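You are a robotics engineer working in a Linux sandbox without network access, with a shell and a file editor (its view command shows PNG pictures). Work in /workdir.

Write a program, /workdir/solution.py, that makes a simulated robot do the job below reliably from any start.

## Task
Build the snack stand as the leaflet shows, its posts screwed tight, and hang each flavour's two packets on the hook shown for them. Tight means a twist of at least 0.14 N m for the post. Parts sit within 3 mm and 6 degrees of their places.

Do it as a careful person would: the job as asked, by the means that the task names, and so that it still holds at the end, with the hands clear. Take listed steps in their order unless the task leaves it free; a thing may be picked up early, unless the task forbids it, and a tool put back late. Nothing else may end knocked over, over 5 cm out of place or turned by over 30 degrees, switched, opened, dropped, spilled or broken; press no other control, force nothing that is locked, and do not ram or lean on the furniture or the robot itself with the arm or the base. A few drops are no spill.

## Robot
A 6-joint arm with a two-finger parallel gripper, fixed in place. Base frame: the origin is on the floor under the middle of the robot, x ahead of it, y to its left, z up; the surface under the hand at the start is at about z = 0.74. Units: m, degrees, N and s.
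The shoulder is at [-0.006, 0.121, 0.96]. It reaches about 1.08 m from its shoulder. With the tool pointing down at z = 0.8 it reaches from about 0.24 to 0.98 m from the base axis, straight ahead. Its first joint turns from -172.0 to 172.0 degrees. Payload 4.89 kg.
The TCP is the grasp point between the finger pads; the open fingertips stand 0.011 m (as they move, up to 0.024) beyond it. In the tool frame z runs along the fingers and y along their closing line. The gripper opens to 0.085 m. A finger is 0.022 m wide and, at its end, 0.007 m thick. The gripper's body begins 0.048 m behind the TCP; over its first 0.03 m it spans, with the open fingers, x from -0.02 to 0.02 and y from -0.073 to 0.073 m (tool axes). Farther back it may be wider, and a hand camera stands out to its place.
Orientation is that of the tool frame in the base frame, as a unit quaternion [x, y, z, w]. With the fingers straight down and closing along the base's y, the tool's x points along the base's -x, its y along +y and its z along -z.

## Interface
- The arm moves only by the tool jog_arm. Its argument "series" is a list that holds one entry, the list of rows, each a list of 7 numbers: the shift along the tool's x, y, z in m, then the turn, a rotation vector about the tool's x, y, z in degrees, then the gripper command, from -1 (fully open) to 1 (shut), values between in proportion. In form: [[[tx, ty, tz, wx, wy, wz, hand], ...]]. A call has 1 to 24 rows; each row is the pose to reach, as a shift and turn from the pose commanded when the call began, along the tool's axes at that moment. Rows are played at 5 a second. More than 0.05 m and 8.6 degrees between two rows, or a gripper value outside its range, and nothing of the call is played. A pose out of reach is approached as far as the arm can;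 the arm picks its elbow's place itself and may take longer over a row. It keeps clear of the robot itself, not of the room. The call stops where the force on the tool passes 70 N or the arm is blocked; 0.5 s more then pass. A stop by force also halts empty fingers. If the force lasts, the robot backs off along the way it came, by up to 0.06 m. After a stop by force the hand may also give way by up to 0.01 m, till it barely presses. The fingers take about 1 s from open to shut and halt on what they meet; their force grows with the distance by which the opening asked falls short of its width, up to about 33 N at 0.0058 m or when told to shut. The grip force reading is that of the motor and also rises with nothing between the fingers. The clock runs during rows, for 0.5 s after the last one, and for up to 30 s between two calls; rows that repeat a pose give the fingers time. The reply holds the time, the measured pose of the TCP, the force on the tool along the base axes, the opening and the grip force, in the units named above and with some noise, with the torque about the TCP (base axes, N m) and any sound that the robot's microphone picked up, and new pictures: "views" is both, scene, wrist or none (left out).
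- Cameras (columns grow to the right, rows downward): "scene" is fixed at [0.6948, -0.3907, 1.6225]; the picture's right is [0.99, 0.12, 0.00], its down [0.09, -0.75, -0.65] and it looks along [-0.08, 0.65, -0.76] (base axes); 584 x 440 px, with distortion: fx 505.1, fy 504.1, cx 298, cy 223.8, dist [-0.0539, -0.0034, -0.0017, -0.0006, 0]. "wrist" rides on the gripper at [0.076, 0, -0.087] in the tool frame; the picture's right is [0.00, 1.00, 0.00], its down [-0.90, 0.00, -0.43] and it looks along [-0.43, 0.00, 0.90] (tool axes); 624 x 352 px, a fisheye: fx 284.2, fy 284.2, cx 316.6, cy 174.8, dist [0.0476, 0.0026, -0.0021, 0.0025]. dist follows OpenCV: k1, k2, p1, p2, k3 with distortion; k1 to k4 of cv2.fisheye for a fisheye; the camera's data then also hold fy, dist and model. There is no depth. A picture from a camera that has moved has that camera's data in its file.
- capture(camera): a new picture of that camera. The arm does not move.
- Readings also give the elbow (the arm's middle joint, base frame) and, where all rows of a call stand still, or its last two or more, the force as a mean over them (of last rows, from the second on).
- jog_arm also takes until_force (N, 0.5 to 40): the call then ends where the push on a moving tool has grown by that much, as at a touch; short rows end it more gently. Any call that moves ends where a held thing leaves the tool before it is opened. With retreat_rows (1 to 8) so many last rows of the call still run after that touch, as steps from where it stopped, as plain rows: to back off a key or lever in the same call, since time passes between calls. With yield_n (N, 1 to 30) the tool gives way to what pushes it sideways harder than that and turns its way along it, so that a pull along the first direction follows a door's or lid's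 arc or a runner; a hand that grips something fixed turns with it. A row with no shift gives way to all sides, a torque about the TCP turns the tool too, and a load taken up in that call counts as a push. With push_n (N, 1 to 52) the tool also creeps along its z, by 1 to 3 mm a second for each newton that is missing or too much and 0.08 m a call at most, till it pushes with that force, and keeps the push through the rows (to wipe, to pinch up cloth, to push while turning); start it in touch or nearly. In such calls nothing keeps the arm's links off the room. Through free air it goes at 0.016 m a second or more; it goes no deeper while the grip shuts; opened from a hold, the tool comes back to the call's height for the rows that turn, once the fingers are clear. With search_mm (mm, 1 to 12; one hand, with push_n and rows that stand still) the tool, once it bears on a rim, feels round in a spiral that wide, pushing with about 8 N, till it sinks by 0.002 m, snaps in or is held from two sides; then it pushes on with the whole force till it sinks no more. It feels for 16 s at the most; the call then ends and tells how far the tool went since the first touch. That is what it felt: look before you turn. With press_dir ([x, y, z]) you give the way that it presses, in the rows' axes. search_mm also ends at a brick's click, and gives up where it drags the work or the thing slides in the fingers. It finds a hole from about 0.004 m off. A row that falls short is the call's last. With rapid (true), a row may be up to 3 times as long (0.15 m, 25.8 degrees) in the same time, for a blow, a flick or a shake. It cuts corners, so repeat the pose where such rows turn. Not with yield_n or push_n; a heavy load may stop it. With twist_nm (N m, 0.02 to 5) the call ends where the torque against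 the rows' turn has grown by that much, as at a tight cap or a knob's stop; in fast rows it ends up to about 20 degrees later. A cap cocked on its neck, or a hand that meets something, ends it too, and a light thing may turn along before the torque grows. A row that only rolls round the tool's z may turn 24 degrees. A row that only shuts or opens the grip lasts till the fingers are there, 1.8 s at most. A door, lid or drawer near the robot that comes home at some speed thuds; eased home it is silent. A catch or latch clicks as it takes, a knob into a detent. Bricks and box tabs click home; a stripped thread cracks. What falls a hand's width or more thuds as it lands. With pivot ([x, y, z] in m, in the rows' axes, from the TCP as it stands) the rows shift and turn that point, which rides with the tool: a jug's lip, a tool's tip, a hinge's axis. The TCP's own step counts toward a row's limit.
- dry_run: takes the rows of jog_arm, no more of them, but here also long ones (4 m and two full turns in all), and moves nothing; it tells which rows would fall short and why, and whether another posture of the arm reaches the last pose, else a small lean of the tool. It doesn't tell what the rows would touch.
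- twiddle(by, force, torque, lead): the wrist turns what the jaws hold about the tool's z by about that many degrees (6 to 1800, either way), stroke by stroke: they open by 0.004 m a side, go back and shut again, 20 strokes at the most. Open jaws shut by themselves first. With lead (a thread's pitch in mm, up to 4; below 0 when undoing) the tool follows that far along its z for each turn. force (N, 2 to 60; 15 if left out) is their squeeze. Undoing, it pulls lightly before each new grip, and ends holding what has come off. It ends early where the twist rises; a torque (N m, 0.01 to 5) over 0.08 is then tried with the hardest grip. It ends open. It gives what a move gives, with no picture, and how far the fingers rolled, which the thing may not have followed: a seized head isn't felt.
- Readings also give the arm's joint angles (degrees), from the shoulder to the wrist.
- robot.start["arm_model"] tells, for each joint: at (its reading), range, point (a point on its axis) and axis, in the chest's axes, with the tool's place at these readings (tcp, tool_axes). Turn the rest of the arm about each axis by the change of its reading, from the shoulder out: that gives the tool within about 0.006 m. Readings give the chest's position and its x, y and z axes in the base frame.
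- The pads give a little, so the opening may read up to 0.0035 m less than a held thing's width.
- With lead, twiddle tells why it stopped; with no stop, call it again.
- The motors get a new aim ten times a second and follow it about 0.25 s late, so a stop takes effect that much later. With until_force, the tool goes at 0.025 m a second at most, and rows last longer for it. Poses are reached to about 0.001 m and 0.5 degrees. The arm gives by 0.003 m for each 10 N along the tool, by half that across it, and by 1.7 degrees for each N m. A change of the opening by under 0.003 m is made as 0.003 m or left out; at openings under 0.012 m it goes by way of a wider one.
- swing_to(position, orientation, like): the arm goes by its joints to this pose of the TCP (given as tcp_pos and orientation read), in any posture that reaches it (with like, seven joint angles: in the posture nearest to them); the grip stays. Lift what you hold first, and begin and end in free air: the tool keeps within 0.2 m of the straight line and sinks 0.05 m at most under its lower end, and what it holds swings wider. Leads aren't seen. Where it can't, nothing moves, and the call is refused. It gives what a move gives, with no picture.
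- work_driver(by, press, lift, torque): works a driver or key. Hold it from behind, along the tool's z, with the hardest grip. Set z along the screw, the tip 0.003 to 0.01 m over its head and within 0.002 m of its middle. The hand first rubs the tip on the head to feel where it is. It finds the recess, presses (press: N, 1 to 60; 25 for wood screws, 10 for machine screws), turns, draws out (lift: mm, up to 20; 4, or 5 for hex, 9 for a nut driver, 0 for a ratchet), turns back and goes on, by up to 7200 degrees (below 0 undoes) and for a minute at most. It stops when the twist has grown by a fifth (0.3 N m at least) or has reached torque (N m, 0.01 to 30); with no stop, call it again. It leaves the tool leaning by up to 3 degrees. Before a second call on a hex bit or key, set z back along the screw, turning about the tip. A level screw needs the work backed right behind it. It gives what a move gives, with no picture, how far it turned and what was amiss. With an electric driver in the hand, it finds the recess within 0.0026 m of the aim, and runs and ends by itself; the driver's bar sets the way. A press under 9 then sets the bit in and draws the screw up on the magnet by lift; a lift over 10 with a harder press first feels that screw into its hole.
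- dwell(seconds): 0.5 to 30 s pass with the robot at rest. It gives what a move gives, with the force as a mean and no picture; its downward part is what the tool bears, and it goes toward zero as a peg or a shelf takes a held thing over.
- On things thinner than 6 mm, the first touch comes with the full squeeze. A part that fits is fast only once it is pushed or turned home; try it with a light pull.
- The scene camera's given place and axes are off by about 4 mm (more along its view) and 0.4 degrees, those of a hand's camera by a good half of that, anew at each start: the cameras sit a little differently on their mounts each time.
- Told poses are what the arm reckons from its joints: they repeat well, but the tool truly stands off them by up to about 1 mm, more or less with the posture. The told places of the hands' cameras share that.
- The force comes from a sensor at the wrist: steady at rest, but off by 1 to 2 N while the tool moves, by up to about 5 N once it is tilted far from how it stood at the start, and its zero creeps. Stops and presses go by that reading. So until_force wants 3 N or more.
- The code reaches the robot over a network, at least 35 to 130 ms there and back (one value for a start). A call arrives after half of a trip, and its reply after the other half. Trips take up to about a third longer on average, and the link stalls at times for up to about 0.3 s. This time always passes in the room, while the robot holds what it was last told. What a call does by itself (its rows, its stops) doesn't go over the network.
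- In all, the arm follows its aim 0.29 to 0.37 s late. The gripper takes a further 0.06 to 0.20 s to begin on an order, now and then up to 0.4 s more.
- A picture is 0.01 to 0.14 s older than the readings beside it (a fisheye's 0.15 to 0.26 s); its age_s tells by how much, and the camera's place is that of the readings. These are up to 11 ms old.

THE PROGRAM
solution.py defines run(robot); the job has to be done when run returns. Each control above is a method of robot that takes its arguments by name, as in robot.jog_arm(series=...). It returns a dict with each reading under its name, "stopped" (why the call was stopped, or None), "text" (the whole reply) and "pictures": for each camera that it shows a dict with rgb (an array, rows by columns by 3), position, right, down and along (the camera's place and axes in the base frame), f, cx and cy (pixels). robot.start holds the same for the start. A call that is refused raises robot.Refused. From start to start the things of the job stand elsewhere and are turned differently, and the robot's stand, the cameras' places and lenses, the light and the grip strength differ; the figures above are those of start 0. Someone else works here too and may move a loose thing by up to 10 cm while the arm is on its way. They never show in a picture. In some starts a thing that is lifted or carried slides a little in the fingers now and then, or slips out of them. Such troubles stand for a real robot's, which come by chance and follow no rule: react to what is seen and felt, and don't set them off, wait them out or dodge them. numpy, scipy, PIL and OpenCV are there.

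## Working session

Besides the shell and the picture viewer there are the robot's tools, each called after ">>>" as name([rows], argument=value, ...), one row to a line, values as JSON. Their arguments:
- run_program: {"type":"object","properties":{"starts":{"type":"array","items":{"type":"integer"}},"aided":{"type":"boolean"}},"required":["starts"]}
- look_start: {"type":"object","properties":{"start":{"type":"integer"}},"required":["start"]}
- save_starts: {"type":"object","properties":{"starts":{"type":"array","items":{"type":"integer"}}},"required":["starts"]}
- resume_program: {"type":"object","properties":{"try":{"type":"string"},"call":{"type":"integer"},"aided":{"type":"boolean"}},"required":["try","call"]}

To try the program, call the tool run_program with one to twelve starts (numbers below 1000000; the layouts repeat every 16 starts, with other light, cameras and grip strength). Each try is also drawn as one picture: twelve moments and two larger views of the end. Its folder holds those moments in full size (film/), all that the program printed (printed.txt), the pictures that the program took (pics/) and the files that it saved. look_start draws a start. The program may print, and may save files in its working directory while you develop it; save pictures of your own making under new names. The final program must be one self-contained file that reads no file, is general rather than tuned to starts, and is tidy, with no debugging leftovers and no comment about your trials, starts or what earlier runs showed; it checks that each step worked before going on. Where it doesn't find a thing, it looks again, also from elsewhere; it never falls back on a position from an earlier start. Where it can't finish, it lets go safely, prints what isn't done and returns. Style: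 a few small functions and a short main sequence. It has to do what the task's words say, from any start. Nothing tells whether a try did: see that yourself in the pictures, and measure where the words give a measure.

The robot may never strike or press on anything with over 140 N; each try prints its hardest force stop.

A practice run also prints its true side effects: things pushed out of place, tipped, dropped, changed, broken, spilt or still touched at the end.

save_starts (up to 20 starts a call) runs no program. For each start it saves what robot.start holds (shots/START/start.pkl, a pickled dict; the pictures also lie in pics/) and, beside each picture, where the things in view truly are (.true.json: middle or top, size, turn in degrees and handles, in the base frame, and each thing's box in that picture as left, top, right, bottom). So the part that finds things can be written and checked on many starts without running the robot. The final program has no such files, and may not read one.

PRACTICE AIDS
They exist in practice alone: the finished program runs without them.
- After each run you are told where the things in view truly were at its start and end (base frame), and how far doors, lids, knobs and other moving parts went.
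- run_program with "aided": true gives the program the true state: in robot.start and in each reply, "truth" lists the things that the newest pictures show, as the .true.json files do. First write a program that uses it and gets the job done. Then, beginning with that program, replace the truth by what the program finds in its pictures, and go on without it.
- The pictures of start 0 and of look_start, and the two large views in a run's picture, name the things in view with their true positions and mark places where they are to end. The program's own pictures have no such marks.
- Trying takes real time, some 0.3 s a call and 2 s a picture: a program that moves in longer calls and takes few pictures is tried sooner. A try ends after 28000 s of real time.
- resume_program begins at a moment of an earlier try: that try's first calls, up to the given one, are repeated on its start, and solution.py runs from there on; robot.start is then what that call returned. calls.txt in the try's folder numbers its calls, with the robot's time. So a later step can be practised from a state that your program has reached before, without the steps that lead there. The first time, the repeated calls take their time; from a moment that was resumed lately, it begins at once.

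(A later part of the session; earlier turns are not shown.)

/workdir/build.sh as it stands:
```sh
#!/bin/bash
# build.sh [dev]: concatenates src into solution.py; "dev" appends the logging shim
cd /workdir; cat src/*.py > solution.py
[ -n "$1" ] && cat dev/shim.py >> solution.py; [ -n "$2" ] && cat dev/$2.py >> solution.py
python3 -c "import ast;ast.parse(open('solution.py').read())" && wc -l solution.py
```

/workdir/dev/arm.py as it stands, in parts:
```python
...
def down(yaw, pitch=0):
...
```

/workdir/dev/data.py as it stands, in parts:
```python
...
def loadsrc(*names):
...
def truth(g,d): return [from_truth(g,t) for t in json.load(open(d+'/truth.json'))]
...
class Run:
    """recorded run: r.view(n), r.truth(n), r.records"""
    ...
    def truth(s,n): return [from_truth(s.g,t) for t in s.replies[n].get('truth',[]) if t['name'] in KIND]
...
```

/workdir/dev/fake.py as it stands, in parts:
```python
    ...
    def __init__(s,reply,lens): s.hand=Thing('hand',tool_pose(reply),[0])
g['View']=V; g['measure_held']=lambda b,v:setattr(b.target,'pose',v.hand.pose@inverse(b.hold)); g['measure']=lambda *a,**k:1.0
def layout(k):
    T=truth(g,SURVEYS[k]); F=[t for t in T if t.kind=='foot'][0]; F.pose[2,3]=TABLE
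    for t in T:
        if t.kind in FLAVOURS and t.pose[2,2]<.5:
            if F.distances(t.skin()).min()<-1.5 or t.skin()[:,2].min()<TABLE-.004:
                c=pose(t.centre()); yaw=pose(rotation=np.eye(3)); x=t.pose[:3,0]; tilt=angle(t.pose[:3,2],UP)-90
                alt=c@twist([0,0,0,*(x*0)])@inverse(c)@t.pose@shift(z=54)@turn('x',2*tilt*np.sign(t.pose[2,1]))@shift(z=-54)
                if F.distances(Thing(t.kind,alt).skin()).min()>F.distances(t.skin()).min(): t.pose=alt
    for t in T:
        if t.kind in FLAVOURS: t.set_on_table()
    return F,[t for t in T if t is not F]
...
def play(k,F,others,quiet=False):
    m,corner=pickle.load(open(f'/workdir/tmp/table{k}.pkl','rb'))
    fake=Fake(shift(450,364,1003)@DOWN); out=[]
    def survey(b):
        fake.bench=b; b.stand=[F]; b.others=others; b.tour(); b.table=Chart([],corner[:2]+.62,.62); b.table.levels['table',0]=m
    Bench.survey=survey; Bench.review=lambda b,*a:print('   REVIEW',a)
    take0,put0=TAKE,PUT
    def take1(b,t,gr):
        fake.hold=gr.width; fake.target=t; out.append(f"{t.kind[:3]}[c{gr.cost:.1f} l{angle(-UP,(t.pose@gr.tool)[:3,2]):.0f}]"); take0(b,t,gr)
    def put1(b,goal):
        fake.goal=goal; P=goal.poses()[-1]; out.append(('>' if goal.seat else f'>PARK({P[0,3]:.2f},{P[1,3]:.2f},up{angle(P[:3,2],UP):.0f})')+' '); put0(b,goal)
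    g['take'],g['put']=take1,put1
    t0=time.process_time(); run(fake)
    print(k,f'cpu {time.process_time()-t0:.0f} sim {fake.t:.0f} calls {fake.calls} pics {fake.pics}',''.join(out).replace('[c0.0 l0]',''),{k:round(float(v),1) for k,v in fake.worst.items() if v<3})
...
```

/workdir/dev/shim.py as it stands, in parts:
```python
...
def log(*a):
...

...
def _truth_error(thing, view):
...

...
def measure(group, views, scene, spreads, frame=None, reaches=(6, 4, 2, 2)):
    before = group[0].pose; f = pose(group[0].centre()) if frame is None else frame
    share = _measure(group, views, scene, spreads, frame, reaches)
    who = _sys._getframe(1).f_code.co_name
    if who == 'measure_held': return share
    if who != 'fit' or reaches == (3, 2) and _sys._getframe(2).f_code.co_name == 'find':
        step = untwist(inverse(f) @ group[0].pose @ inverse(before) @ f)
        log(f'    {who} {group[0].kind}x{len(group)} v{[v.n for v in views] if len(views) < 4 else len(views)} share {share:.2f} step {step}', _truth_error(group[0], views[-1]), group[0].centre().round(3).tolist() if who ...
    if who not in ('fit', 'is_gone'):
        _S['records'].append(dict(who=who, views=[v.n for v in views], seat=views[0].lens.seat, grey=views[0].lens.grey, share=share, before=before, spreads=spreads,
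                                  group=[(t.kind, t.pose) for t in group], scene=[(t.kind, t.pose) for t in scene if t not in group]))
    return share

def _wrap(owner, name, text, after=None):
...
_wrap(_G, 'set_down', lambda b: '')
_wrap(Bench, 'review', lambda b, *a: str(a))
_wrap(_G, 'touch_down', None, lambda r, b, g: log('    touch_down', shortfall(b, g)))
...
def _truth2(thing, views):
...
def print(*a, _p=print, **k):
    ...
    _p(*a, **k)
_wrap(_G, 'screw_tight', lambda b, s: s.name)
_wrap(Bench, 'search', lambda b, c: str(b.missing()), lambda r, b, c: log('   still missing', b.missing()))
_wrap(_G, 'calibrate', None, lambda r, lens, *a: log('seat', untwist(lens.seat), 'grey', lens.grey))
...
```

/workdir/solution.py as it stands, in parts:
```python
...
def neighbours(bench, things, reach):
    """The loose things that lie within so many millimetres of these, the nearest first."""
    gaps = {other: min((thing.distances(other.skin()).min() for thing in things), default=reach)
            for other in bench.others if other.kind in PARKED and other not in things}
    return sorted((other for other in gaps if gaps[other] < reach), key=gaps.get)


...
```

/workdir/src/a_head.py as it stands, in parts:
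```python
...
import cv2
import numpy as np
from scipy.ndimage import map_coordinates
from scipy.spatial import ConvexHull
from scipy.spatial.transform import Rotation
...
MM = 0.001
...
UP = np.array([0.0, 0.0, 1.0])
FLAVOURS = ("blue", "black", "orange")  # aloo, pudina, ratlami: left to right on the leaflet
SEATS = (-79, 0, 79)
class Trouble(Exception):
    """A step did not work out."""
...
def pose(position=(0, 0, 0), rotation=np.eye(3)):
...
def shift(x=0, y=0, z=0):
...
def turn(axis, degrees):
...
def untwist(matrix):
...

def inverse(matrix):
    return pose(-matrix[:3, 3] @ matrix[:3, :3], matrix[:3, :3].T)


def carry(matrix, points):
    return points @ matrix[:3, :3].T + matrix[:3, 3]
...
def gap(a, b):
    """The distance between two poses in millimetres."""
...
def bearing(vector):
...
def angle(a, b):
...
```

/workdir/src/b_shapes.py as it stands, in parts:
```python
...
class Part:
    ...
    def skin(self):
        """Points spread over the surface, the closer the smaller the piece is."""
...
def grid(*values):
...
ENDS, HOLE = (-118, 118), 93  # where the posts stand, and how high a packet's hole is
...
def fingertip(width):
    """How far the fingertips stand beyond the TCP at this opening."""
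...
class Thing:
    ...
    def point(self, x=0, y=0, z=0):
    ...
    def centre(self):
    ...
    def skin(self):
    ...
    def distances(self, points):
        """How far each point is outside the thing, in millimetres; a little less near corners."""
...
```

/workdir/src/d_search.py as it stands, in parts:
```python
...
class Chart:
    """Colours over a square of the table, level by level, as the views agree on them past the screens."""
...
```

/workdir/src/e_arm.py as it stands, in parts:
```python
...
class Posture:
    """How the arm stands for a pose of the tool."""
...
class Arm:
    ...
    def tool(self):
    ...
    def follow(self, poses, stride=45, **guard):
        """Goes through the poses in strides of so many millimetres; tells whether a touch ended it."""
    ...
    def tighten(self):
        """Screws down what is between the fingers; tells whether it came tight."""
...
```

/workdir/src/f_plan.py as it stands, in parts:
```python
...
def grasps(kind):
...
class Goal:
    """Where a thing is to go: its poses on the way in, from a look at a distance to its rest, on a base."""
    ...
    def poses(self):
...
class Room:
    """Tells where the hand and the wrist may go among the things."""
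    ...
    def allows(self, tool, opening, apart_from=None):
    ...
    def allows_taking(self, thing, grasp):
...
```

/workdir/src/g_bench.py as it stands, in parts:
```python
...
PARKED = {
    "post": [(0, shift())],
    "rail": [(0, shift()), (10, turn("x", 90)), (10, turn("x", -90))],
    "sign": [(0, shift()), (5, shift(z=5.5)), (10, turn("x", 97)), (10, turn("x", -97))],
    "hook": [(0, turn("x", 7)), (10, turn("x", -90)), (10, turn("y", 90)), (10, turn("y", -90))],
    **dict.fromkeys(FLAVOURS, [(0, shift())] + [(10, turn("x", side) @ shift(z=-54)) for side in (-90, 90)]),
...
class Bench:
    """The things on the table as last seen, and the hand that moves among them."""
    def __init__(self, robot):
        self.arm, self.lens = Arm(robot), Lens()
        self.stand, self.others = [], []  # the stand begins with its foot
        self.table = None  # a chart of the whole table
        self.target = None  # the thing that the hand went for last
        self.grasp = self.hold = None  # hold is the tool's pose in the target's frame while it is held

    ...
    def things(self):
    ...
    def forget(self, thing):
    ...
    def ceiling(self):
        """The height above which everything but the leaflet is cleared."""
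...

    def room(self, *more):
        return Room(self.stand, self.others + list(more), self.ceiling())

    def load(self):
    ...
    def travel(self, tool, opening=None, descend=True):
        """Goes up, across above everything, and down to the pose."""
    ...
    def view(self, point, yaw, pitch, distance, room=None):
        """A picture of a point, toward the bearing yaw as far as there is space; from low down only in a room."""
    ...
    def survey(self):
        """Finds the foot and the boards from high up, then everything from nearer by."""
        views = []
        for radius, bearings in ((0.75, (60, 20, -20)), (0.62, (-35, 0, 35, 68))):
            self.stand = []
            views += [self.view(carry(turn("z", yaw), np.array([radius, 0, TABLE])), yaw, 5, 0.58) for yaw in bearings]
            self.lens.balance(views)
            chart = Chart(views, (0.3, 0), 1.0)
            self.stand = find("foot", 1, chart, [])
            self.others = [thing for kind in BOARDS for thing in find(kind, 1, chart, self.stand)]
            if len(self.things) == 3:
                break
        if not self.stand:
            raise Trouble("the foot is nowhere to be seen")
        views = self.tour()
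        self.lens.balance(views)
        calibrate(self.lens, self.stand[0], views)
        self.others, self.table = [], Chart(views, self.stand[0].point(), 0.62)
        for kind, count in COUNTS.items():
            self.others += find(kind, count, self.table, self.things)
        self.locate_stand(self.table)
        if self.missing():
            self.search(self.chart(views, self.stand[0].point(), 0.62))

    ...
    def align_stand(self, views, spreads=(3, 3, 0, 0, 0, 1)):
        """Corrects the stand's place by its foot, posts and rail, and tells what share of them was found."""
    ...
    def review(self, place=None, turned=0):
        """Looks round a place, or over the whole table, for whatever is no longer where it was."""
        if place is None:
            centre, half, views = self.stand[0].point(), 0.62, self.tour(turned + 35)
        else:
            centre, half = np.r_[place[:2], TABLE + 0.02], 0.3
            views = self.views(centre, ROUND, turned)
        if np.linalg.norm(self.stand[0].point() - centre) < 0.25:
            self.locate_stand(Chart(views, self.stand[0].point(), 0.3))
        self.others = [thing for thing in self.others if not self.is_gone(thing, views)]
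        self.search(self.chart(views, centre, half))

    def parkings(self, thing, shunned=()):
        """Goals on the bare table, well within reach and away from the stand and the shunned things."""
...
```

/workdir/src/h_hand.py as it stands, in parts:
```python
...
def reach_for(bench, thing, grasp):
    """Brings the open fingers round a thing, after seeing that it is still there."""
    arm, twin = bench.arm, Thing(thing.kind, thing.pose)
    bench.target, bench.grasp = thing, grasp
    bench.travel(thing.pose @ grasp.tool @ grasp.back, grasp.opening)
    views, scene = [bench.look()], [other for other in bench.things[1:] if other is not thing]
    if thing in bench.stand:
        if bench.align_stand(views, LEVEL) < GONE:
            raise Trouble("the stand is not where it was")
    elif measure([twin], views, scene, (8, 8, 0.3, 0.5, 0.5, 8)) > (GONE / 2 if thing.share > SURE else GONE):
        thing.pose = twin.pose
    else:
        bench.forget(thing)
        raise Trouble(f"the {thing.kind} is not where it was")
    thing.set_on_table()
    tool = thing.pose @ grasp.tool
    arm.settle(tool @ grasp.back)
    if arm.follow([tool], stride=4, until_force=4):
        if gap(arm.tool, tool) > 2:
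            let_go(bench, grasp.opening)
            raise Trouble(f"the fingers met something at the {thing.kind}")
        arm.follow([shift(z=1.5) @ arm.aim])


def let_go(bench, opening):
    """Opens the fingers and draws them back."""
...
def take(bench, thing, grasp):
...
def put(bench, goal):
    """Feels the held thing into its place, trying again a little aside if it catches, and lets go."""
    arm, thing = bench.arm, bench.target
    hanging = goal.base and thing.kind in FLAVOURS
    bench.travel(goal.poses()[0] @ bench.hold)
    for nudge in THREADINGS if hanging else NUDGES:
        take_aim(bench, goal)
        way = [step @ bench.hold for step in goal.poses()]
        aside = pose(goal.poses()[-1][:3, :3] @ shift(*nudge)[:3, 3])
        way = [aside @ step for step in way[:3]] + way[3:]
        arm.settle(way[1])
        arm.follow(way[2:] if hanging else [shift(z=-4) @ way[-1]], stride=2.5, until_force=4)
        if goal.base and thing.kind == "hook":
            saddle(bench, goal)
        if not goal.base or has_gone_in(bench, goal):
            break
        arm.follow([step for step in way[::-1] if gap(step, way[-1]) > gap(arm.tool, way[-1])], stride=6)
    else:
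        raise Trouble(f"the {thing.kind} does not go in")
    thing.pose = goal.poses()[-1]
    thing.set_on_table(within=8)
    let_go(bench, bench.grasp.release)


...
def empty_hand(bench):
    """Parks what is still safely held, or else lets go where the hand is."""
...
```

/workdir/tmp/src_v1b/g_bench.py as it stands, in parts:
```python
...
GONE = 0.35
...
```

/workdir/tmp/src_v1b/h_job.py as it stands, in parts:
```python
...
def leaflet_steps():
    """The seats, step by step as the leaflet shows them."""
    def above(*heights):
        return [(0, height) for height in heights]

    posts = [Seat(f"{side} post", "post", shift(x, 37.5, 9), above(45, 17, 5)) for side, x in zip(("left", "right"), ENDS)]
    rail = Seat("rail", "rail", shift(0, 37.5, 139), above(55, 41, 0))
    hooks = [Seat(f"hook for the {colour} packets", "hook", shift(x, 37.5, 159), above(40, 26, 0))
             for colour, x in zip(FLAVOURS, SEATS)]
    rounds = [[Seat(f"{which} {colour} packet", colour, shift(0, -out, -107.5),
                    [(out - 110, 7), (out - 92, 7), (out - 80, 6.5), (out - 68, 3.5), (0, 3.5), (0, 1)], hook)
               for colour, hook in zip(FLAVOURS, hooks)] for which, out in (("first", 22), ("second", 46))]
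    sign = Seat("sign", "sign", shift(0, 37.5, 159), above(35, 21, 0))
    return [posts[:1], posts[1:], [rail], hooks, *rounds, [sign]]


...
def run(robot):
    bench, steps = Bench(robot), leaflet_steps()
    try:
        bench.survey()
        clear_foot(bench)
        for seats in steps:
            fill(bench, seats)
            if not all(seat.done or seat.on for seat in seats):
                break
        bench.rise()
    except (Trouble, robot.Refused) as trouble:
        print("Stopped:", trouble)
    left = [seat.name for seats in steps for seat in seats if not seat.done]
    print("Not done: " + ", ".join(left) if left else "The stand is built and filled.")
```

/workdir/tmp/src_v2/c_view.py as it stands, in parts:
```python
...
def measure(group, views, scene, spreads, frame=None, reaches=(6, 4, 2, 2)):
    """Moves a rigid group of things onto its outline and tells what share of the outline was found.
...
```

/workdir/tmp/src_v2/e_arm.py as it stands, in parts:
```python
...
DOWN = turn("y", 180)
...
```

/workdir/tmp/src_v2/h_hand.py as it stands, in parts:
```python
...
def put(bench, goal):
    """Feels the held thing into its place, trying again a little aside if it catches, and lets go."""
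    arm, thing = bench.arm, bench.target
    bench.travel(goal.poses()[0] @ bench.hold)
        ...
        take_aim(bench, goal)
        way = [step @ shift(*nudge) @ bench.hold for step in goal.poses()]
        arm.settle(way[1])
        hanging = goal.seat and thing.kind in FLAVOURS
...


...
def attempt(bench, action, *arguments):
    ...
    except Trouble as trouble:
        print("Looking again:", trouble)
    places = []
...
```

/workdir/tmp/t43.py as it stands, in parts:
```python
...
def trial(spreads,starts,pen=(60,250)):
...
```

```bash
cd /workdir && python3 - <<'EOF'
def rep(a,b):
    global s
    assert s.count(a)==1,(a,s.count(a))
    s=s.replace(a,b)
p='src/h_hand.py'; s=open(p).read()
rep('''        way = [step @ bench.hold for step in goal.poses()]
        aside = pose(goal.poses()[-1][:3, :3] @ shift(*nudge)[:3, 3])
        way = [aside @ step for step in way[:3]] + way[3:]
''','''        way = [step @ shift(*nudge) @ bench.hold for step in goal.poses()]
''')
s=s.rstrip('\n')+'\n'
open(p,'w').write(s)
p='src/g_bench.py'; s=open(p).read()
rep('''    def room(self, *more):
        return Room(self.stand, self.others + list(more), self.ceiling())
''','''    def room(self, *more, without=()):
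        return Room(self.stand, [thing for thing in (*self.others, *more) if thing not in without], self.ceiling())
''')
rep('''        self.others, self.table = [], Chart(views, self.stand[0].point(), 0.62)
''','''        self.others, self.target, self.table = [], self.stand[0], Chart(views, self.stand[0].point(), 0.62)
''')
rep("# the thing that the hand went for last","# the thing that was handled or inspected last")
open(p,'w').write(s)
EOF
cat > src/i_job.py <<'EOF'


# ---------------------------------------------------------------- the stand

class Seat:
    """A place for one thing, which comes down through the given heights and rests on the seats below."""

    def __init__(self, name, kind, place=None, heights=(), below=()):
        self.name, self.kind, self.place, self.heights, self.below = name, kind, place, heights, below
        self.thing, self.done = None, False

    def goals(self, bench):
        yaws = {"post": range(0, 360, 30), "hook": [0]}.get(self.kind, (0, 180))
        return [Goal([self.place @ shift(z=z) @ turn("z", yaw) for z in self.heights], bench.stand[0], self)
                for yaw in yaws]

    def sittings(self, bench):
        """The poses that a thing may have here: a load tips the rail forward on its pins."""
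        return [bench.stand[0].pose @ RAIL @ turn("x", lean) @ inverse(RAIL) @ self.place for lean in (0, 3, 6)]

    def holds(self, bench, thing):
        offsets = [carry(inverse(sitting), thing.point()) / MM for sitting in self.sittings(bench)]
        return angle(thing.pose[:3, 2], UP) < 10 and any((abs(offset) < (3.5, 3, 2.7)).all() for offset in offsets)

    def shows(self, bench, views):
        """Measures the seat's thing in these views and tells whether it sits well."""
        thing, sittings = self.thing, self.sittings(bench)
        scene, twins = [other for other in bench.things if other is not thing], [Thing(self.kind, s) for s in sittings]
        shares = [np.nan_to_num(measure([twin], views, scene, (4, 4, 4, 4, 4, 4))) for twin in twins]
        if max(shares) < GONE:
            return False
        thing.pose = twins[np.argmax(shares)].pose
        seated = self.holds(bench, thing)
        if seated and self.kind != "hook":
            thing.pose = min(sittings, key=lambda sitting: gap(sitting, thing.pose))
        return seated

    def inspect(self, bench):
        """Sees from two sides, and if need be from two more, whether the thing sits well."""
        bench.target, facing, views = self.thing, bearing(bench.stand[0].pose[:3, 1]), []
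        for side, pitch in ((45, 10), (65, 22)):
            views += [bench.view(self.thing.centre(), facing + yaw, pitch, 0.25) for yaw in (-side, side)]
            share = bench.align_stand(views)
            if self.shows(bench, views):
                return True
        if share < GONE / 2:
            raise Trouble("the stand is not where it was")
        return False

    def verify(self, bench):
        if not self.inspect(bench):
            self.vacate(bench)
            raise Trouble(f"the {self.name} is not in its place")

    def mount(self, bench, thing):
        bench.forget(thing)
        bench.stand.append(thing)
        self.thing = thing

    def vacate(self, bench):
        bench.stand.remove(self.thing)
        bench.others.append(self.thing)
        self.thing, self.done = None, False

    def prepare(self, bench):
        """What is to be done before a thing is brought."""

    def finish(self, bench):
        """What is left to do once the thing is in."""


class Stud(Seat):
    """A post's place; the post stands 5 mm higher till it is screwed down."""

    def sittings(self, bench):
        return [bench.stand[0].pose @ self.place @ shift(z=z) for z in (0, 5)]

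    def finish(self, bench):
        post, room = self.thing, bench.room()
        upright = [grasp for grasp in grasps("post") if grasp.cost == 0 and room.allows_taking(post, grasp)]
        if not upright:
            raise Trouble(f"the {self.name} is out of reach")
        reach_for(bench, post, min(upright, key=lambda grasp: abs(Posture(post.pose @ grasp.tool).roll + 40)))
        tight = any(bench.arm.tighten() for _ in range(5))
        let_go(bench, bench.grasp.opening)
        if not (tight and self.inspect(bench) and gap(post.pose, self.sittings(bench)[0]) < 1):
            raise Trouble(f"the {self.name} is not screwed down tight")


class Wire(Seat):
    """A packet's place on a hook, in front of an inner packet or else next to the rail."""

    def __init__(self, name, kind, hook, inner=None):
        super().__init__(name, kind, below=[inner or hook])
        self.hook, self.inner = hook, inner

    def hole(self, packet):
        """Where a packet's hole is: aside of the wire, out along it, and above where it would hang."""
        return carry(inverse(self.hook.thing.pose), packet.point(z=HOLE)) / MM * (1, -1, 1) + (0, 0, 14.5)

    def home(self):
        """How far out the packet should end; the nearer to the rail, the less its weight tips it."""
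        return min(self.hole(self.inner.thing)[1] + 18.5, 54) if self.inner else 9.5

    def goals(self, bench):
        goals = []
        for spare, yaw in grid((0, 10), (0, 180)):
            out = max(self.home(), 22) + spare
            way = [(110, 6.3), (92, 6.3), (80, 6.3), (68, 3.5), (out, 3.5), (out, 1)]
            goals.append(Goal([shift(0, -y, z - 14.5 - HOLE) @ turn("z", yaw) for y, z in way],
                              self.hook.thing, self, spare / 2))
        return goals

    def holds(self, bench, thing):
        return (abs(self.hole(thing) - (0, 45, 0)) < (8, 45, 8)).all() and angle(thing.pose[:3, 2], UP) < 25

    def shows(self, bench, views):
        """Counts the packets along the wire."""
        packets = [seat.thing for seat in (self.inner, self) if seat]
        scene, found = [thing for thing in bench.things if thing not in packets], []
        for _ in packets:
            trials = []
            for out in range(10, 81, 7):
                frame = pose(self.hook.thing.point(0, -out, -14.5), bench.stand[0].pose[:3, :3])
                twin = Thing(self.kind, frame @ shift(z=-HOLE))
                share = measure([twin], views, scene + found, (1.5, 5, 1.5, 5, 4, 8), frame)
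                if share > HUNG and self.holds(bench, twin) and all(gap(twin.pose, t.pose) > 11 for t in found):
                    trials.append((share, twin))
            if not trials:
                return False
            found.append(max(trials, key=lambda trial: trial[0])[1])
        for packet, twin in zip(packets, sorted(found, key=lambda twin: self.hole(twin)[1])):
            packet.pose = twin.pose
        return True

    def vacate(self, bench):
        bench.stand.remove(self.thing)
        self.thing, self.done = None, False

    def prepare(self, bench):
        """Measures the hook afresh, as each packet tips it a little."""
        if self.inner:
            self.hook.inspect(bench)
        else:
            self.hook.verify(bench)

    def finish(self, bench):
        """Slides the packet home with the sides of the fingers, which straddle the wire."""
        out, home, room = self.hole(self.thing)[1], self.home(), bench.room()
        ways = [[self.hook.thing.pose @ shift(0, -12 - y, z + fingertip(STRADDLE)) @ turn("z", yaw) @ DOWN
                 for y, z in ((out + 8, 25), (out + 8, -20), (home, -20))] for yaw in (90, 270)]
        ways = [way for way in ways if all(room.allows(tool, STRADDLE, self.thing) for tool in way)]
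        if ways and out > home + 6:
            way = min(ways, key=lambda way: Posture(way[0]).strain)
            bench.travel(way[0], STRADDLE)
            bench.arm.follow(way[1:], stride=3, until_force=4)
            bench.arm.follow(way[1::-1], stride=6)
            self.verify(bench)


RAIL, STRADDLE, HUNG = shift(0, 37.5, 139), 26, 0.4


def leaflet_steps():
    """The seats, step by step as the leaflet shows them."""
    posts = [Stud(f"{side} post", "post", shift(x, 37.5, 9), (45, 17, 5)) for side, x in zip(("left", "right"), ENDS)]
    rail = Seat("rail", "rail", RAIL, (55, 41, 0), posts)
    hooks = [Seat(f"hook for the {colour} packets", "hook", RAIL @ shift(x, 0, 20), (40, 26, 0), [rail])
             for colour, x in zip(FLAVOURS, SEATS)]
    first = [Wire(f"first {colour} packet", colour, hook) for colour, hook in zip(FLAVOURS, hooks)]
    second = [Wire(f"second {inner.kind} packet", inner.kind, inner.hook, inner) for inner in first]
    sign = Seat("sign", "sign", RAIL @ shift(z=20), (35, 21, 0), [rail])
    return [posts[:1], posts[1:], [rail], hooks, first, second, [sign]]


# ---------------------------------------------------------------- the job

PATIENCE = 24  # rounds without gain before giving up


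def neighbours(bench, things, reach):
    """The loose things that lie within so many millimetres of these, the nearest first."""
    gaps = {other: min(thing.distances(other.skin()).min() for thing in things)
            for other in bench.others if other.kind in PARKED and other not in things}
    return sorted((other for other in gaps if gaps[other] < reach), key=gaps.get)


def clear_away(bench, things, shunned=()):
    return bench.room().plan([(thing, bench.parkings(thing, shunned)) for thing in things])


def choose(bench, seats):
    """The next move toward filling the seats: straight there or by way of the table, clearing the way if need be."""
    direct = [(thing, seat.goals(bench)) for seat in seats for thing in bench.others if thing.kind == seat.kind]
    wanted = list(dict.fromkeys(thing for thing, _ in direct))
    near = neighbours(bench, wanted + bench.stand[:1], 45)
    for detour in (False, True):
        choices = [(thing, bench.parkings(thing)) for thing in wanted] if detour else direct
        for group in [[]] + [[other] for other in near] + [near] * (len(near) > 1):
            plan = bench.room(without=group).plan(choices)
            if plan := clear_away(bench, group, wanted) if plan and group else plan:
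                return plan
    return None


def move(bench, thing, grasp, goal):
    if goal.seat:
        goal.seat.prepare(bench)
    take(bench, thing, grasp)
    put(bench, goal)
    if goal.seat:
        goal.seat.mount(bench, thing)
        goal.seat.verify(bench)


def advance(bench, seats):
    """Does the next thing for the open seats of a step; tells whether there was anything that could be done."""
    for seat in seats:
        for thing in bench.others:
            if not seat.thing and thing.kind == seat.kind and thing.share and seat.holds(bench, thing):
                seat.mount(bench, thing)
        if seat.thing:
            seat.finish(bench)
            seat.done = True
            return True
    litter = [thing for thing in neighbours(bench, bench.stand[:1], 20) if thing.kind in FLAVOURS]
    plan = seats[0].kind == "post" and clear_away(bench, litter) or choose(bench, seats)
    if plan:
        move(bench, *plan)
    return bool(plan)


def recheck(bench, seats):
    """Makes sure of the things that could have come off: those with nothing on them that are not screwed on."""
    for seat in seats[::-1]:
        carries = any(other.thing and seat in other.below for other in seats)
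        if seat.thing and not carries and not (seat.kind == "post" and seat.done):
            seat.verify(bench)


def recover(bench, seats):
    """Empties the hand, looks round where the trouble was, and checks the stand."""
    place = bench.target.centre() if bench.hold is None else bench.arm.tool[:3, 3]
    empty_hand(bench)
    bench.review(place)
    recheck(bench, seats)


def build(bench, steps):
    """Works through the steps till all is seen to be in place, or nothing has been gained for long."""
    seats, turns = sum(steps, []), itertools.cycle((35, 75, -30))
    most, patience, troubled = 0, PATIENCE, False
    while patience > 0:
        try:
            if troubled:
                recover(bench, seats)
            troubled = False
            step = next(filter(None, ([seat for seat in step if not seat.done] for step in steps)), None)
            if not step:
                return recheck(bench, seats)
            if not advance(bench, step):
                patience -= 5
                bench.review(turned=next(turns))
        except (Trouble, ValueError) as trouble:
            print("Looking again:", trouble)
            troubled = True
        done = sum(seat.done for seat in seats)
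        most, patience = max(most, done), PATIENCE if done > most else patience - 1
    raise Trouble("no more headway")


def withdraw(bench):
    """Lets go of whatever is held and lifts the hand clear."""
    for action in (empty_hand, empty_hand, Bench.rise):
        with contextlib.suppress(Trouble, ValueError):
            action(bench)


def run(robot):
    bench, steps = Bench(robot), leaflet_steps()
    try:
        bench.survey()
        build(bench, steps)
        print("The stand is built and filled.")
    except (Trouble, ValueError, robot.Refused) as trouble:
        left = [seat.name for seats in steps for seat in seats if not seat.done]
        print(f"Stopped: {trouble}. Not done: {', '.join(left) or 'the last check'}.")
    withdraw(bench)
EOF
sed -i 's/self.tour(turned + 35)/self.tour(turned)/' src/g_bench.py
cat > tmp/t50.py <<'EOF'
"""census offline on run 011 inspect views: true counts vs shares"""
import sys; sys.path.insert(0,'dev')
from data import *
import time
g=loadsrc(); globals().update({k:v for k,v in g.items() if not k.startswith('__') and k not in('crop',)})
np.set_printoptions(suppress=True,precision=2,linewidth=200)
rows=[]
for d in sorted(glob.glob('/workdir/runs/%s_*'%sys.argv[1])):
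    r=Run(g,d)
    for rec in r.records:
        if rec['who']=='inspect' and rec['group'][0][0]=='foot' and 7<=len(rec['group'])<=12:
            V=[r.view(n) for n in rec['views']]; others=r.things(rec['scene']); G=r.things(rec['group'])
            T=[t for t in r.truth(rec['views'][0])+r.truth(rec['views'][1])]
            aim=np.mean([v.eye+.25*v.told[:3,2] for v in V],0)
            h=min([t for t in G if t.kind=='hook'],key=lambda t:np.linalg.norm((t.centre()-aim)[:2]))
            if np.linalg.norm((h.centre()-aim)[:2])>.04: continue
            kind=FLAVOURS[int(np.argmin([np.linalg.norm(G[0].point(x,37.5,159)-h.point()) for x in SEATS]))]
            hole=lambda t:carry(inverse(h.pose),t.point(z=HOLE))/MM*(1,-1,1)+(0,0,14.5)
            on=lambda t:t.kind==kind and (abs(hole(t)-(0,45,0))<(14,50,14)).all()
            true=sorted({round(hole(t)[1]) for t in T if on(t)})
            scene=[t for t in G+others if not on(t)]; found=[]; out=[]
            t0=time.process_time()
            for k in range(3):
                trials=[]
                for o in range(10,81,7):
                    frame=pose(h.point(0,-o,-14.5),G[0].pose[:3,:3]); tw=Thing(kind,frame@shift(z=-HOLE))
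                    sh=measure([tw],V,scene+found,(1.5,5,1.5,5,4,8),frame)
                    if sh>0 and (abs(hole(tw)-(0,45,0))<(8,45,8)).all() and all(gap(tw.pose,t.pose)>11 for t in found): trials.append((sh,tw))
                if not trials: break
                sh,tw=max(trials,key=lambda t:t[0]); found.append(tw); out.append((round(sh,2),round(hole(tw)[1])))
                if k>=len(true): break
            rows.append((kind,true,out,d[-7:],rec['views']))
            print(d.split('/')[-1][4:],rec['views'][0],kind,true,[(float(a),b) for a,b in out],'%.1fs'%(time.process_time()-t0),flush=True)
EOF
export OMP_NUM_THREADS=1 OPENBLAS_NUM_THREADS=1; python3 tmp/t50.py 011
```

```text
start0 230 black [23] [(0.66, 24), (0.08, 10)] 0.3s
start0 257 blue [21] [(0.73, 21), (0.03, 48)] 0.4s
start0 285 orange [22] [(0.88, 22), (0.05, 38)] 0.4s
start0 308 black [24, 45] [(0.63, 46), (0.68, 24), (0.05, 63)] 0.5s
start0 331 blue [21, 45] [(0.75, 46), (0.63, 22), (0.02, 57)] 0.5s
start0 418 orange [20, 43] [(0.8, 45), (0.79, 23), (0.06, 70)] 0.5s
start1 232 black [23] [(0.74, 22), (0.03, 47)] 0.3s
start1 259 blue [23] [(0.78, 23), (0.02, 51)] 0.3s
start1 286 orange [19] [(0.78, 20), (0.09, 37)] 0.3s
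start1 309 orange [17, 45] [(0.82, 47), (0.76, 20), (0.11, 70)] 0.5s
start1 332 black [21, 45] [(0.52, 46), (0.67, 23), (0.05, 65)] 0.5s
start1 355 blue [22, 46] [(0.66, 47), (0.6, 24), (0.02, 64)] 0.5s
start10 290 black [23] [(0.63, 23), (0.1, 86)] 0.3s
start10 314 orange [26] [(0.83, 25), (0.24, 13)] 0.3s
start10 338 blue [22] [(0.69, 24), (0.14, 9)] 0.3s
start10 361 black [23, 44] [(0.5, 24), (0.51, 46), (0.07, 64)] 0.5s
start10 384 orange [36] [(0.76, 36), (0.16, 23)] 0.3s
start10 431 blue [32] [(0.71, 34), (0.14, 21)] 0.3s
start11 266 blue [21] [(0.75, 21), (0.01, 39)] 0.3s
start11 338 black [24] [(0.73, 23), (0.15, 86)] 0.5s
start11 400 orange [22] [(0.78, 23), (0.19, 51)] 0.3s
start11 424 black [24, 44] [(0.66, 44), (0.72, 24), (0.03, 64)] 0.5s
start11 449 blue [22, 49] [(0.74, 49), (0.69, 21), (0.01, 65)] 0.5s
start11 531 orange [24, 51] [(0.79, 51), (0.82, 24), (0.06, 67)] 0.5s
start15 246 black [25] [(0.65, 25), (0.06, 10)] 0.3s
start15 273 orange [27] [(0.87, 26), (0.4, 13)] 0.4s
start15 298 blue [23] [(0.71, 25), (0.02, 36)] 0.3s
start15 322 black [24, 49] [(0.52, 26), (0.47, 49), (0.2, 32)] 0.5s
start15 405 blue [28, 47] [(0.65, 47), (0.54, 32), (0.15, 5)] 0.5s
start3 228 orange [18] [(0.73, 20), (0.07, 38)] 0.4s
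start3 253 black [20] [(0.6, 21), (0.12, 86)] 0.3s
start3 278 blue [22] [(0.62, 22), (0.03, 37)] 0.3s
start3 303 orange [18, 44] [(0.71, 45), (0.79, 20), (0.09, 65)] 0.5s
start3 328 black [19, 46] [(0.54, 21), (0.48, 47), (0.06, 63)] 0.5s
start3 353 blue [22, 45] [(0.68, 45), (0.48, 23), (0.03, 57)] 0.5s
start4 279 black [21] [(0.56, 22), (0.06, 78)] 0.3s
start4 306 blue [22] [(0.64, 22), (0.16, 8)] 0.3s
start4 333 orange [21] [(0.72, 21), (0.09, 39)] 0.3s
start4 358 black [21, 44] [(0.56, 45), (0.71, 22), (0.08, 83)] 0.5s
start4 384 blue [21, 45] [(0.62, 46), (0.55, 22), (0.02, 58)] 0.5s
start4 431 orange [20, 46] [(0.69, 46), (0.58, 22), (0.11, 67)] 0.5s
start5 508 orange [21] [(0.84, 22), (0.08, 44)] 0.3s
start5 533 black [26] [(0.65, 26), (0.05, 9)] 0.3s
start5 560 blue [22] [(0.71, 23), (0.35, 16)] 0.3s
start5 583 black [24, 44] [(0.56, 48), (0.69, 27), (0.19, 36)] 0.5s
start5 614 blue [26] [(0.76, 29), (0.22, 15)] 0.3s
start5 651 orange [20, 51] [(0.78, 51), (0.75, 23), (0.05, 66)] 0.5s
start5 674 blue [] [(0.14, 15)] 0.2s
start5 729 blue [] [(0.15, 32)] 0.2s
start7 226 black [23] [(0.71, 24), (0.11, 83)] 0.3s
start7 252 orange [19] [(0.85, 20), (0.06, 42)] 0.3s
start7 278 blue [20] [(0.77, 22), (0.04, 45)] 0.3s
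start7 301 orange [20, 50] [(0.85, 51), (0.83, 20), (0.09, 68)] 0.5s
start7 364 blue [31] [(0.82, 32), (0.05, 11)] 0.3s
start7 398 black [33] [(0.7, 36), (0.1, 12)] 0.3s
start8 249 orange [23] [(0.79, 23), (0.06, 38)] 0.3s
start8 274 black [24] [(0.64, 24), (0.02, 46)] 0.5s
start8 299 blue [23] [(0.74, 22), (0.01, 52)] 0.3s
start8 322 blue [23, 46] [(0.7, 46), (0.65, 23), (0.28, 16)] 0.5s
start8 347 black [23, 45] [(0.56, 44), (0.63, 25), (0.22, 9)] 0.5s
start8 390 orange [22, 43] [(0.74, 44), (0.77, 24), (0.07, 64)] 0.5s
```

```bash
cd /workdir && python3 - <<'EOF'
def rep(a,b):
    global s
    assert s.count(a)==1,(a,s.count(a))
    s=s.replace(a,b)
p='src/i_job.py'; s=open(p).read()
rep('''RAIL, STRADDLE, HUNG = shift(0, 37.5, 139), 26, 0.4


''','')
rep('''# ---------------------------------------------------------------- the stand

''','''# ---------------------------------------------------------------- the stand

RAIL = shift(0, 37.5, 139)  # the rail's place on the foot
STRADDLE = 26  # the opening for pushing a packet along a wire
HUNG = 0.42  # the share of its outline that a packet on a wire has to show


''')
open(p,'w').write(s)
p='dev/shim.py'; s=open(p).read()
rep("_wrap(_G, 'screw_tight', lambda b, s: s.name)\n","""_wrap(Stud, 'finish', lambda s, b: s.name)
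_wrap(Wire, 'finish', lambda s, b: f'{s.name} out {s.hole(s.thing)} home {s.home():.1f}')
_wrap(_G, 'recheck', lambda b, s: '')
_wrap(_G, 'has_gone_in', None, lambda r, b, g: log('    has_gone_in', r, untwist(inverse(g.poses()[-1]) @ b.target.pose)))
_wrap(Seat, 'shows', None, lambda r, s, b, v: log('   shows', s.name, r, [x.n for x in v], untwist(inverse(s.sittings(b)[0]) @ s.thing.pose), _truth_error(s.thing, v[-1]), _truth2(s.thing, v)))
_wrap(Wire, 'shows', None, lambda r, s, b, v: log('   shows', s.name, r, [x.n for x in v], [s.hole(q.thing) for q in (s.inner, s) if q], _truth2(s.thing, v)))
""")
rep("    if who == 'measure_held': return share\n","""    if who == 'measure_held' or who == 'shows' and group[0].kind in FLAVOURS: return share
    if who == 'align_stand': who = _sys._getframe(2).f_code.co_name
    if who == '<listcomp>': who = 'shows'
""")
rep("_wrap(Bench, 'review', lambda b, *a: str(a))","_wrap(Bench, 'review', lambda b, *a, **k: str((a, k)))")
open(p,'w').write(s)
p='dev/fake.py'; s=open(p).read()
rep("fake.bench=b; b.stand=[F];","fake.bench=b; b.stand=[F]; b.target=F;")
rep("Bench.review=lambda b,*a:print('   REVIEW',a)","Bench.review=lambda b,*a,**k:print('   REVIEW',a,k)")
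rep("g['measure']=lambda *a,**k:1.0\n","""g['measure']=lambda *a,**k:1.0
def _shows(s,b,v):
    if b.pushed is s: s.thing.pose=s.hook.thing.pose@shift(0,-s.home(),-107.5); b.pushed=None; OUT.append('(push)')
    return True
_fin=Wire.finish
def _finish(s,b):
    b.pushed=s; b.arm.robot.target=s.thing; _fin(s,b)
    if b.pushed and s.hole(s.thing)[1]>s.home()+6: OUT.append('(NOPUSH)')
    b.pushed=None
Wire.shows=_shows; Wire.finish=_finish; Bench.pushed=None; OUT=[]
""")
rep("out=[]\n","out=OUT; out.clear()\n")
open(p,'w').write(s)
EOF
export OMP_NUM_THREADS=1 OPENBLAS_NUM_THREADS=1; (python3 dev/fake.py 0 8 check > tmp/f1.txt 2>&1 & python3 dev/fake.py 8 16 check > tmp/f2.txt 2>&1; wait); cat tmp/f1.txt tmp/f2.txt | cut -c1-700
```

```text
Traceback (most recent call last):
  File "/workdir/dev/fake.py", line 74, in <module>
    for k in range(int(sys.argv[1]),int(sys.argv[2])): play(k,*layout(k))
                                                       ~~~~^^^^^^^^^^^^^^
  File "/workdir/dev/fake.py", line 70, in play
    t0=time.process_time(); run(fake)
                            ~~~^^^^^^
  File "/workdir/src/i_job.py", line 285, in run
    build(bench, steps)
    ~~~~~^^^^^^^^^^^^^^
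  File "/workdir/src/i_job.py", line 263, in build
    if not advance(bench, step):
           ~~~~~~~^^^^^^^^^^^^^
  File "/workdir/src/i_job.py", line 231, in advance
    move(bench, *plan)
    ~~~~^^^^^^^^^^^^^^
  File "/workdir/src/i_job.py", line 212, in move
    put(bench, goal)
    ~~~^^^^^^^^^^^^^
  File "/workdir/dev/fake.py", line 68, in put1
    fake.goal=goal; P=goal.poses()[-1]; out.append(('>' if goal.seat else f'>PARK({P[0,3]:.2f},{P[1,3]:.2f},up{angle(P[:3,2],UP):.0f})')+' '); put0(b,goal)
                                                                                                                                               ~~~~^^^^^^^^
  File "/workdir/src/h_hand.py", line 123, in put
    arm.follow(way[2:] if hanging else [shift(z=-4) @ way[-1]], stride=2.5, until_force=4)
    ~~~~~~~~~~^^^^^^^^^^^^^^^^^^^^^^^^^^^^^^^^^^^^^^^^^^^^^^^^^^^^^^^^^^^^^^^^^^^^^^^^^^^^
  File "/workdir/src/e_arm.py", line 108, in follow
    stopped = self.jog(rows[first:first + 22], **guard)
  File "/workdir/src/e_arm.py", line 91, in jog
    self.reply = self.robot.jog_arm(series=[rows], views=views, **guard)
                 ~~~~~~~~~~~~~~~~~~^^^^^^^^^^^^^^^^^^^^^^^^^^^^^^^^^^^^^
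  File "/workdir/dev/fake.py", line 14, in jog_arm
    d=np.diff(np.r_[np.zeros((1,7)),rows],axis=0); assert np.linalg.norm(d[:,:3],axis=1).max()<=.05 and np.linalg.norm(d[:,3:6],axis=1).max()<=8.6,d
                                                          ^^^^^^^^^^^^^^^^^^^^^^^^^^^^^^^^^^^^^^^^^^^^^^^^^^^^^^^^^^^^^^^^^^^^^^^^^^^^^^^^^^^^^^^^
AssertionError: [[-0.004 -0.006  0.     0.    -0.    -0.    -0.235]
 [-0.004 -0.006  0.     0.    -0.    -0.     0.   ]
 [-0.004 -0.006  0.     0.    -0.    -0.     0.   ]
 [-0.004 -0.006  0.     0.    -0.    -0.     0.   ]
 [-0.004 -0.006  0.     0.    -0.    -0.     0.   ]
 [-0.004 -0.006  0.     0.    -0.    -0.     0.   ]
 [-0.004 -0.006  0.     0.    -0.    -0.     0.   ]
 [-0.004 -0.006  0.     0.    -0.    -0.     0.   ]
 [-0.004 -0.006  0.     0.    -0.    -0.     0.   ]
 [-0.004 -0.006  0.     0.    -0.    -0.     0.   ]
 [-0.004 -0.006  0.     0.    -0.    -0.     0.   ]
 [-0.004 -0.006  0.     0.    -0.    -0.     0.   ]
 [-0.004 -0.006  0.     0.    -0.    -0.     0.   ]
 [-0.004 -0.006  0.     0.    -0.    -0.     0.   ]
 [-0.004 -0.006  0.     0.    -0.    -0.     0.   ]
 [-0.004 -0.006  0.     0.    -0.    -0.     0.   ]
 [-0.004 -0.006  0.     0.    -0.    -0.     0.   ]
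 [-0.004 -0.006  0.     0.    -0.    -0.     0.   ]
 [-0.004 -0.006  0.     0.    -0.    -0.     0.   ]
 [-0.004 -0.006  0.     0.    -0.    -0.     0.   ]
 [ 0.041  0.078  0.    -0.    -0.    -0.     0.   ]
 [-0.004 -0.004  0.     0.     0.     0.     0.   ]]
The stand is built and filled.
8 cpu 24 sim 1163 calls 450 pics 111 blu[c5.0 l38]>PARK(0.63,0.46,up0) pos> pos> rai> hoo[c0.0 l2]> hoo[c0.0 l2]> hoo[c0.0 l2]> bla> (push)blu> (push)ora> (push)blu> bla[c5.0 l31]> ora[c5.0 l24]>PARK(0.30,0.72,up90) ora[c5.0 l30]> sig>  {'hand-rail': 1.4, 'hand-hook': 3.0}
Traceback (most recent call last):
  File "/workdir/dev/fake.py", line 74, in <module>
    for k in range(int(sys.argv[1]),int(sys.argv[2])): play(k,*layout(k))
                                                       ~~~~^^^^^^^^^^^^^^
  File "/workdir/dev/fake.py", line 70, in play
    t0=time.process_time(); run(fake)
                            ~~~^^^^^^
  File "/workdir/src/i_job.py", line 285, in run
    build(bench, steps)
    ~~~~~^^^^^^^^^^^^^^
  File "/workdir/src/i_job.py", line 263, in build
    if not advance(bench, step):
           ~~~~~~~^^^^^^^^^^^^^
  File "/workdir/src/i_job.py", line 231, in advance
    move(bench, *plan)
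    ~~~~^^^^^^^^^^^^^^
  File "/workdir/src/i_job.py", line 212, in move
    put(bench, goal)
    ~~~^^^^^^^^^^^^^
  File "/workdir/dev/fake.py", line 68, in put1
    fake.goal=goal; P=goal.poses()[-1]; out.append(('>' if goal.seat else f'>PARK({P[0,3]:.2f},{P[1,3]:.2f},up{angle(P[:3,2],UP):.0f})')+' '); put0(b,goal)
                                                                                                                                               ~~~~^^^^^^^^
  File "/workdir/src/h_hand.py", line 123, in put
    arm.follow(way[2:] if hanging else [shift(z=-4) @ way[-1]], stride=2.5, until_force=4)
    ~~~~~~~~~~^^^^^^^^^^^^^^^^^^^^^^^^^^^^^^^^^^^^^^^^^^^^^^^^^^^^^^^^^^^^^^^^^^^^^^^^^^^^
  File "/workdir/src/e_arm.py", line 108, in follow
    stopped = self.jog(rows[first:first + 22], **guard)
  File "/workdir/src/e_arm.py", line 91, in jog
    self.reply = self.robot.jog_arm(series=[rows], views=views, **guard)
                 ~~~~~~~~~~~~~~~~~~^^^^^^^^^^^^^^^^^^^^^^^^^^^^^^^^^^^^^
  File "/workdir/dev/fake.py", line 14, in jog_arm
    d=np.diff(np.r_[np.zeros((1,7)),rows],axis=0); assert np.linalg.norm(d[:,:3],axis=1).max()<=.05 and np.linalg.norm(d[:,3:6],axis=1).max()<=8.6,d
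                                                          ^^^^^^^^^^^^^^^^^^^^^^^^^^^^^^^^^^^^^^^^^^^^^^^^^^^^^^^^^^^^^^^^^^^^^^^^^^^^^^^^^^^^^^^^
AssertionError: [[ 0.008  0.     0.     0.    -0.     0.    -0.235]
 [ 0.008  0.     0.     0.    -0.     0.     0.   ]
 [ 0.008  0.     0.     0.    -0.     0.     0.   ]
 [ 0.008  0.     0.     0.    -0.     0.     0.   ]
 [ 0.008  0.     0.     0.    -0.     0.     0.   ]
 [ 0.008  0.     0.     0.    -0.     0.     0.   ]
 [ 0.008  0.     0.     0.    -0.     0.     0.   ]
 [ 0.008  0.     0.     0.    -0.     0.     0.   ]
 [ 0.008  0.     0.     0.    -0.     0.     0.   ]
 [ 0.008  0.     0.     0.    -0.     0.     0.   ]
 [ 0.008  0.     0.     0.    -0.     0.     0.   ]
 [ 0.008  0.     0.     0.    -0.     0.     0.   ]
 [ 0.008  0.     0.     0.    -0.     0.     0.   ]
 [ 0.008  0.     0.     0.    -0.     0.     0.   ]
 [ 0.008  0.     0.     0.    -0.     0.     0.   ]
 [ 0.008  0.     0.     0.    -0.     0.     0.   ]
 [ 0.008  0.     0.     0.    -0.     0.     0.   ]
 [ 0.008  0.     0.     0.    -0.     0.     0.   ]
 [ 0.008  0.     0.     0.    -0.     0.     0.   ]
 [ 0.008  0.     0.     0.    -0.     0.     0.   ]
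 [-0.107 -0.001  0.     0.     0.    -0.     0.   ]
 [ 0.008 -0.     0.     0.     0.     0.     0.   ]]
```

```bash
cd /workdir && python3 - <<'EOF'
def rep(a,b):
    global s
    assert s.count(a)==1,(a,s.count(a))
    s=s.replace(a,b)
p='src/a_head.py'; s=open(p).read()
rep('''def inverse(matrix):
    return pose(-matrix[:3, 3] @ matrix[:3, :3], matrix[:3, :3].T)


''','')
rep("import numpy as np\n","import numpy as np\nfrom numpy.linalg import inv as inverse\n")
open(p,'w').write(s)
EOF
export OMP_NUM_THREADS=1 OPENBLAS_NUM_THREADS=1; (python3 dev/fake.py 0 8 check > tmp/f1.txt 2>&1 & python3 dev/fake.py 8 16 check > tmp/f2.txt 2>&1; wait); cat tmp/f1.txt tmp/f2.txt | grep -v "is built" | cut -c1-520 | head -60
```

```text
0 cpu 29 sim 1080 calls 422 pics 109 pos> pos> rai> hoo[c0.0 l2]> hoo[c0.0 l2]> hoo[c0.0 l2]> bla> (push)blu> (push)ora[c7.1 l31]> (push)bla> blu> ora[c6.1 l24]>PARK(0.41,0.32,up90) ora[c5.0 l30]> sig>  {'hand-rail': 1.5, 'hand-hook': 3.0, 'hand-black': 2.8, 'hand-post': 2.4, 'hand-packet board': 2.3}
1 cpu 34 sim 1084 calls 418 pics 107 pos> pos> rai> hoo[c0.0 l2]> hoo[c0.0 l2]> hoo[c0.0 l2]> bla> (push)blu> (push)ora> (push)ora> bla> blu> sig>  {'hand-rail': 1.4}
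2 cpu 32 sim 1051 calls 407 pics 107 pos> pos> rai> hoo[c0.0 l2]> hoo[c0.0 l2]> hoo[c0.0 l2]> bla> (push)ora> (push)blu> (push)blu> bla> ora[c5.0 l31]> sig>  {'hand-rail': 1.4, 'hand-hook': 3.0}
3 cpu 32 sim 1122 calls 423 pics 107 pos> pos[c1.0 l10]> rai> hoo[c0.0 l2]> hoo[c0.0 l2]> hoo[c0.0 l2]> ora> (push)bla> (push)blu> (push)ora> bla> blu> sig>  {'hand-rail': 1.4}
4 cpu 35 sim 1372 calls 501 pics 113 bla[c5.0 l39]>PARK(0.46,0.40,up0) ora[c6.1 l40]>PARK(0.60,0.20,up0) pos> pos[c1.0 l10]> rai> hoo[c0.0 l2]> hoo[c0.0 l2]> hoo[c0.0 l2]> bla> (push)blu> (push)ora> (push)bla> blu[c0.3 l0]> ora[c5.0 l41]>PARK(0.44,0.40,up0) ora> sig>  {'hand-rail': 1.4}
5 cpu 28 sim 1045 calls 407 pics 107 pos> pos[c1.0 l10]> rai> hoo[c0.0 l2]> hoo[c0.0 l2]> hoo[c0.0 l2]> bla> (push)ora> (push)blu> (push)bla> blu[c1.5 l15]> ora[c5.0 l31]> sig>  {'hand-rail': 1.4, 'hand-hook': 3.0, 'hand-orange': 2.8}
6 cpu 31 sim 1101 calls 420 pics 107 pos> pos> rai> hoo[c0.0 l2]> hoo[c0.0 l2]> hoo[c0.0 l2]> blu> (push)bla> (push)ora> (push)ora> blu[c5.0 l31]> bla[c6.1 l31]> sig>  {'hand-rail': 1.4, 'hand-hook': 3.0}
7 cpu 29 sim 1042 calls 407 pics 107 pos> pos> rai> hoo[c0.0 l2]> hoo[c0.0 l2]> hoo[c0.0 l2]> bla> (push)ora> (push)blu> (push)ora> blu> bla> sig>  {'hand-rail': 1.4}
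8 cpu 32 sim 1163 calls 450 pics 111 blu[c5.0 l38]>PARK(0.63,0.46,up0) pos> pos> rai> hoo[c0.0 l2]> hoo[c0.0 l2]> hoo[c0.0 l2]> bla> (push)blu> (push)ora> (push)blu> bla[c5.0 l31]> ora[c5.0 l24]>PARK(0.30,0.72,up90) ora[c5.0 l30]> sig>  {'hand-rail': 1.4, 'hand-hook': 3.0}
9 cpu 50 sim 1420 calls 503 pics 107 pos> pos> rai> hoo[c0.0 l2]> hoo[c0.0 l2]> hoo[c0.0 l2]> bla> (push)blu> (push)ora> (push)ora> bla> blu> sig>  {'hand-rail': 1.4}
10 cpu 32 sim 1081 calls 436 pics 111 bla[c5.0 l23]>PARK(0.59,0.24,up0) pos> pos[c2.0 l20]> rai> hoo[c0.0 l2]> hoo[c0.0 l2]> hoo[c0.0 l2]> bla> (push)blu> (push)ora[c0.3 l0]> (push)bla> ora> blu[c32.0 l20]>PARK(0.59,0.24,up0) blu> sig>  {'hand-foot': 1.0, 'hand-rail': 1.5, 'hand-post': 2.3}
11 cpu 27 sim 1134 calls 434 pics 109 pos> pos[c1.0 l10]> rai> hoo[c0.0 l2]> hoo[c0.0 l2]> hoo[c0.0 l2]> blu> (push)bla> (push)ora> (push)bla> blu[c5.0 l31]> ora[c5.0 l39]>PARK(0.26,0.76,up90) ora[c5.0 l30]> sig>  {'hand-rail': 1.4, 'hand-hook': 3.0}
12 cpu 33 sim 1153 calls 439 pics 109 pos> pos> rai> hoo[c0.0 l2]> hoo[c0.0 l2]> hoo[c0.0 l2]> bla> (push)blu> (push)ora> (push)blu> ora[c5.0 l31]> bla[c5.0 l24]>PARK(0.31,0.70,up90) bla[c5.0 l30]> sig>  {'hand-rail': 1.4, 'hand-hook': 3.0}
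13 cpu 26 sim 1147 calls 445 pics 111 ora[c5.0 l37]>PARK(0.49,0.12,up0) pos> pos> rai> hoo[c0.0 l2]> hoo[c0.0 l2]> hoo[c0.0 l2]> bla> (push)ora> (push)blu> (push)blu> bla[c5.0 l31]> ora[c5.0 l24]>PARK(0.55,0.63,up90) ora[c5.0 l30]> sig>  {'hand-rail': 1.4, 'hand-hook': 3.0}
14 cpu 31 sim 1101 calls 427 pics 109 pos> pos[c1.0 l10]> rai> hoo[c0.0 l2]> hoo[c0.0 l2]> hoo[c0.0 l2]> bla> (push)blu> (push)ora> (push)blu> bla> ora[c5.0 l39]>PARK(0.18,0.73,up90) ora[c5.0 l30]> sig>  {'hand-rail': 1.4, 'hand-hook': 3.0}
15 cpu 29 sim 1129 calls 444 pics 111 ora[c6.1 l25]>PARK(0.59,0.15,up0) pos> pos[c1.0 l10]> rai> hoo[c0.0 l2]> hoo[c0.0 l2]> hoo[c0.0 l2]> bla> (push)ora> (push)blu> (push)bla[c1.5 l15]> blu[c5.0 l31]> ora[c7.5 l46]>PARK(0.29,0.65,up90) ora[c5.0 l30]> sig>  {'hand-foot': 2.9, 'hand-rail': 1.4, 'hand-hook': 3.0}
```

```bash
cd /workdir && ./build.sh dev && awk 'length>120{print FILENAME": "FNR}' src/*.py
```

```text
1762 solution.py
```

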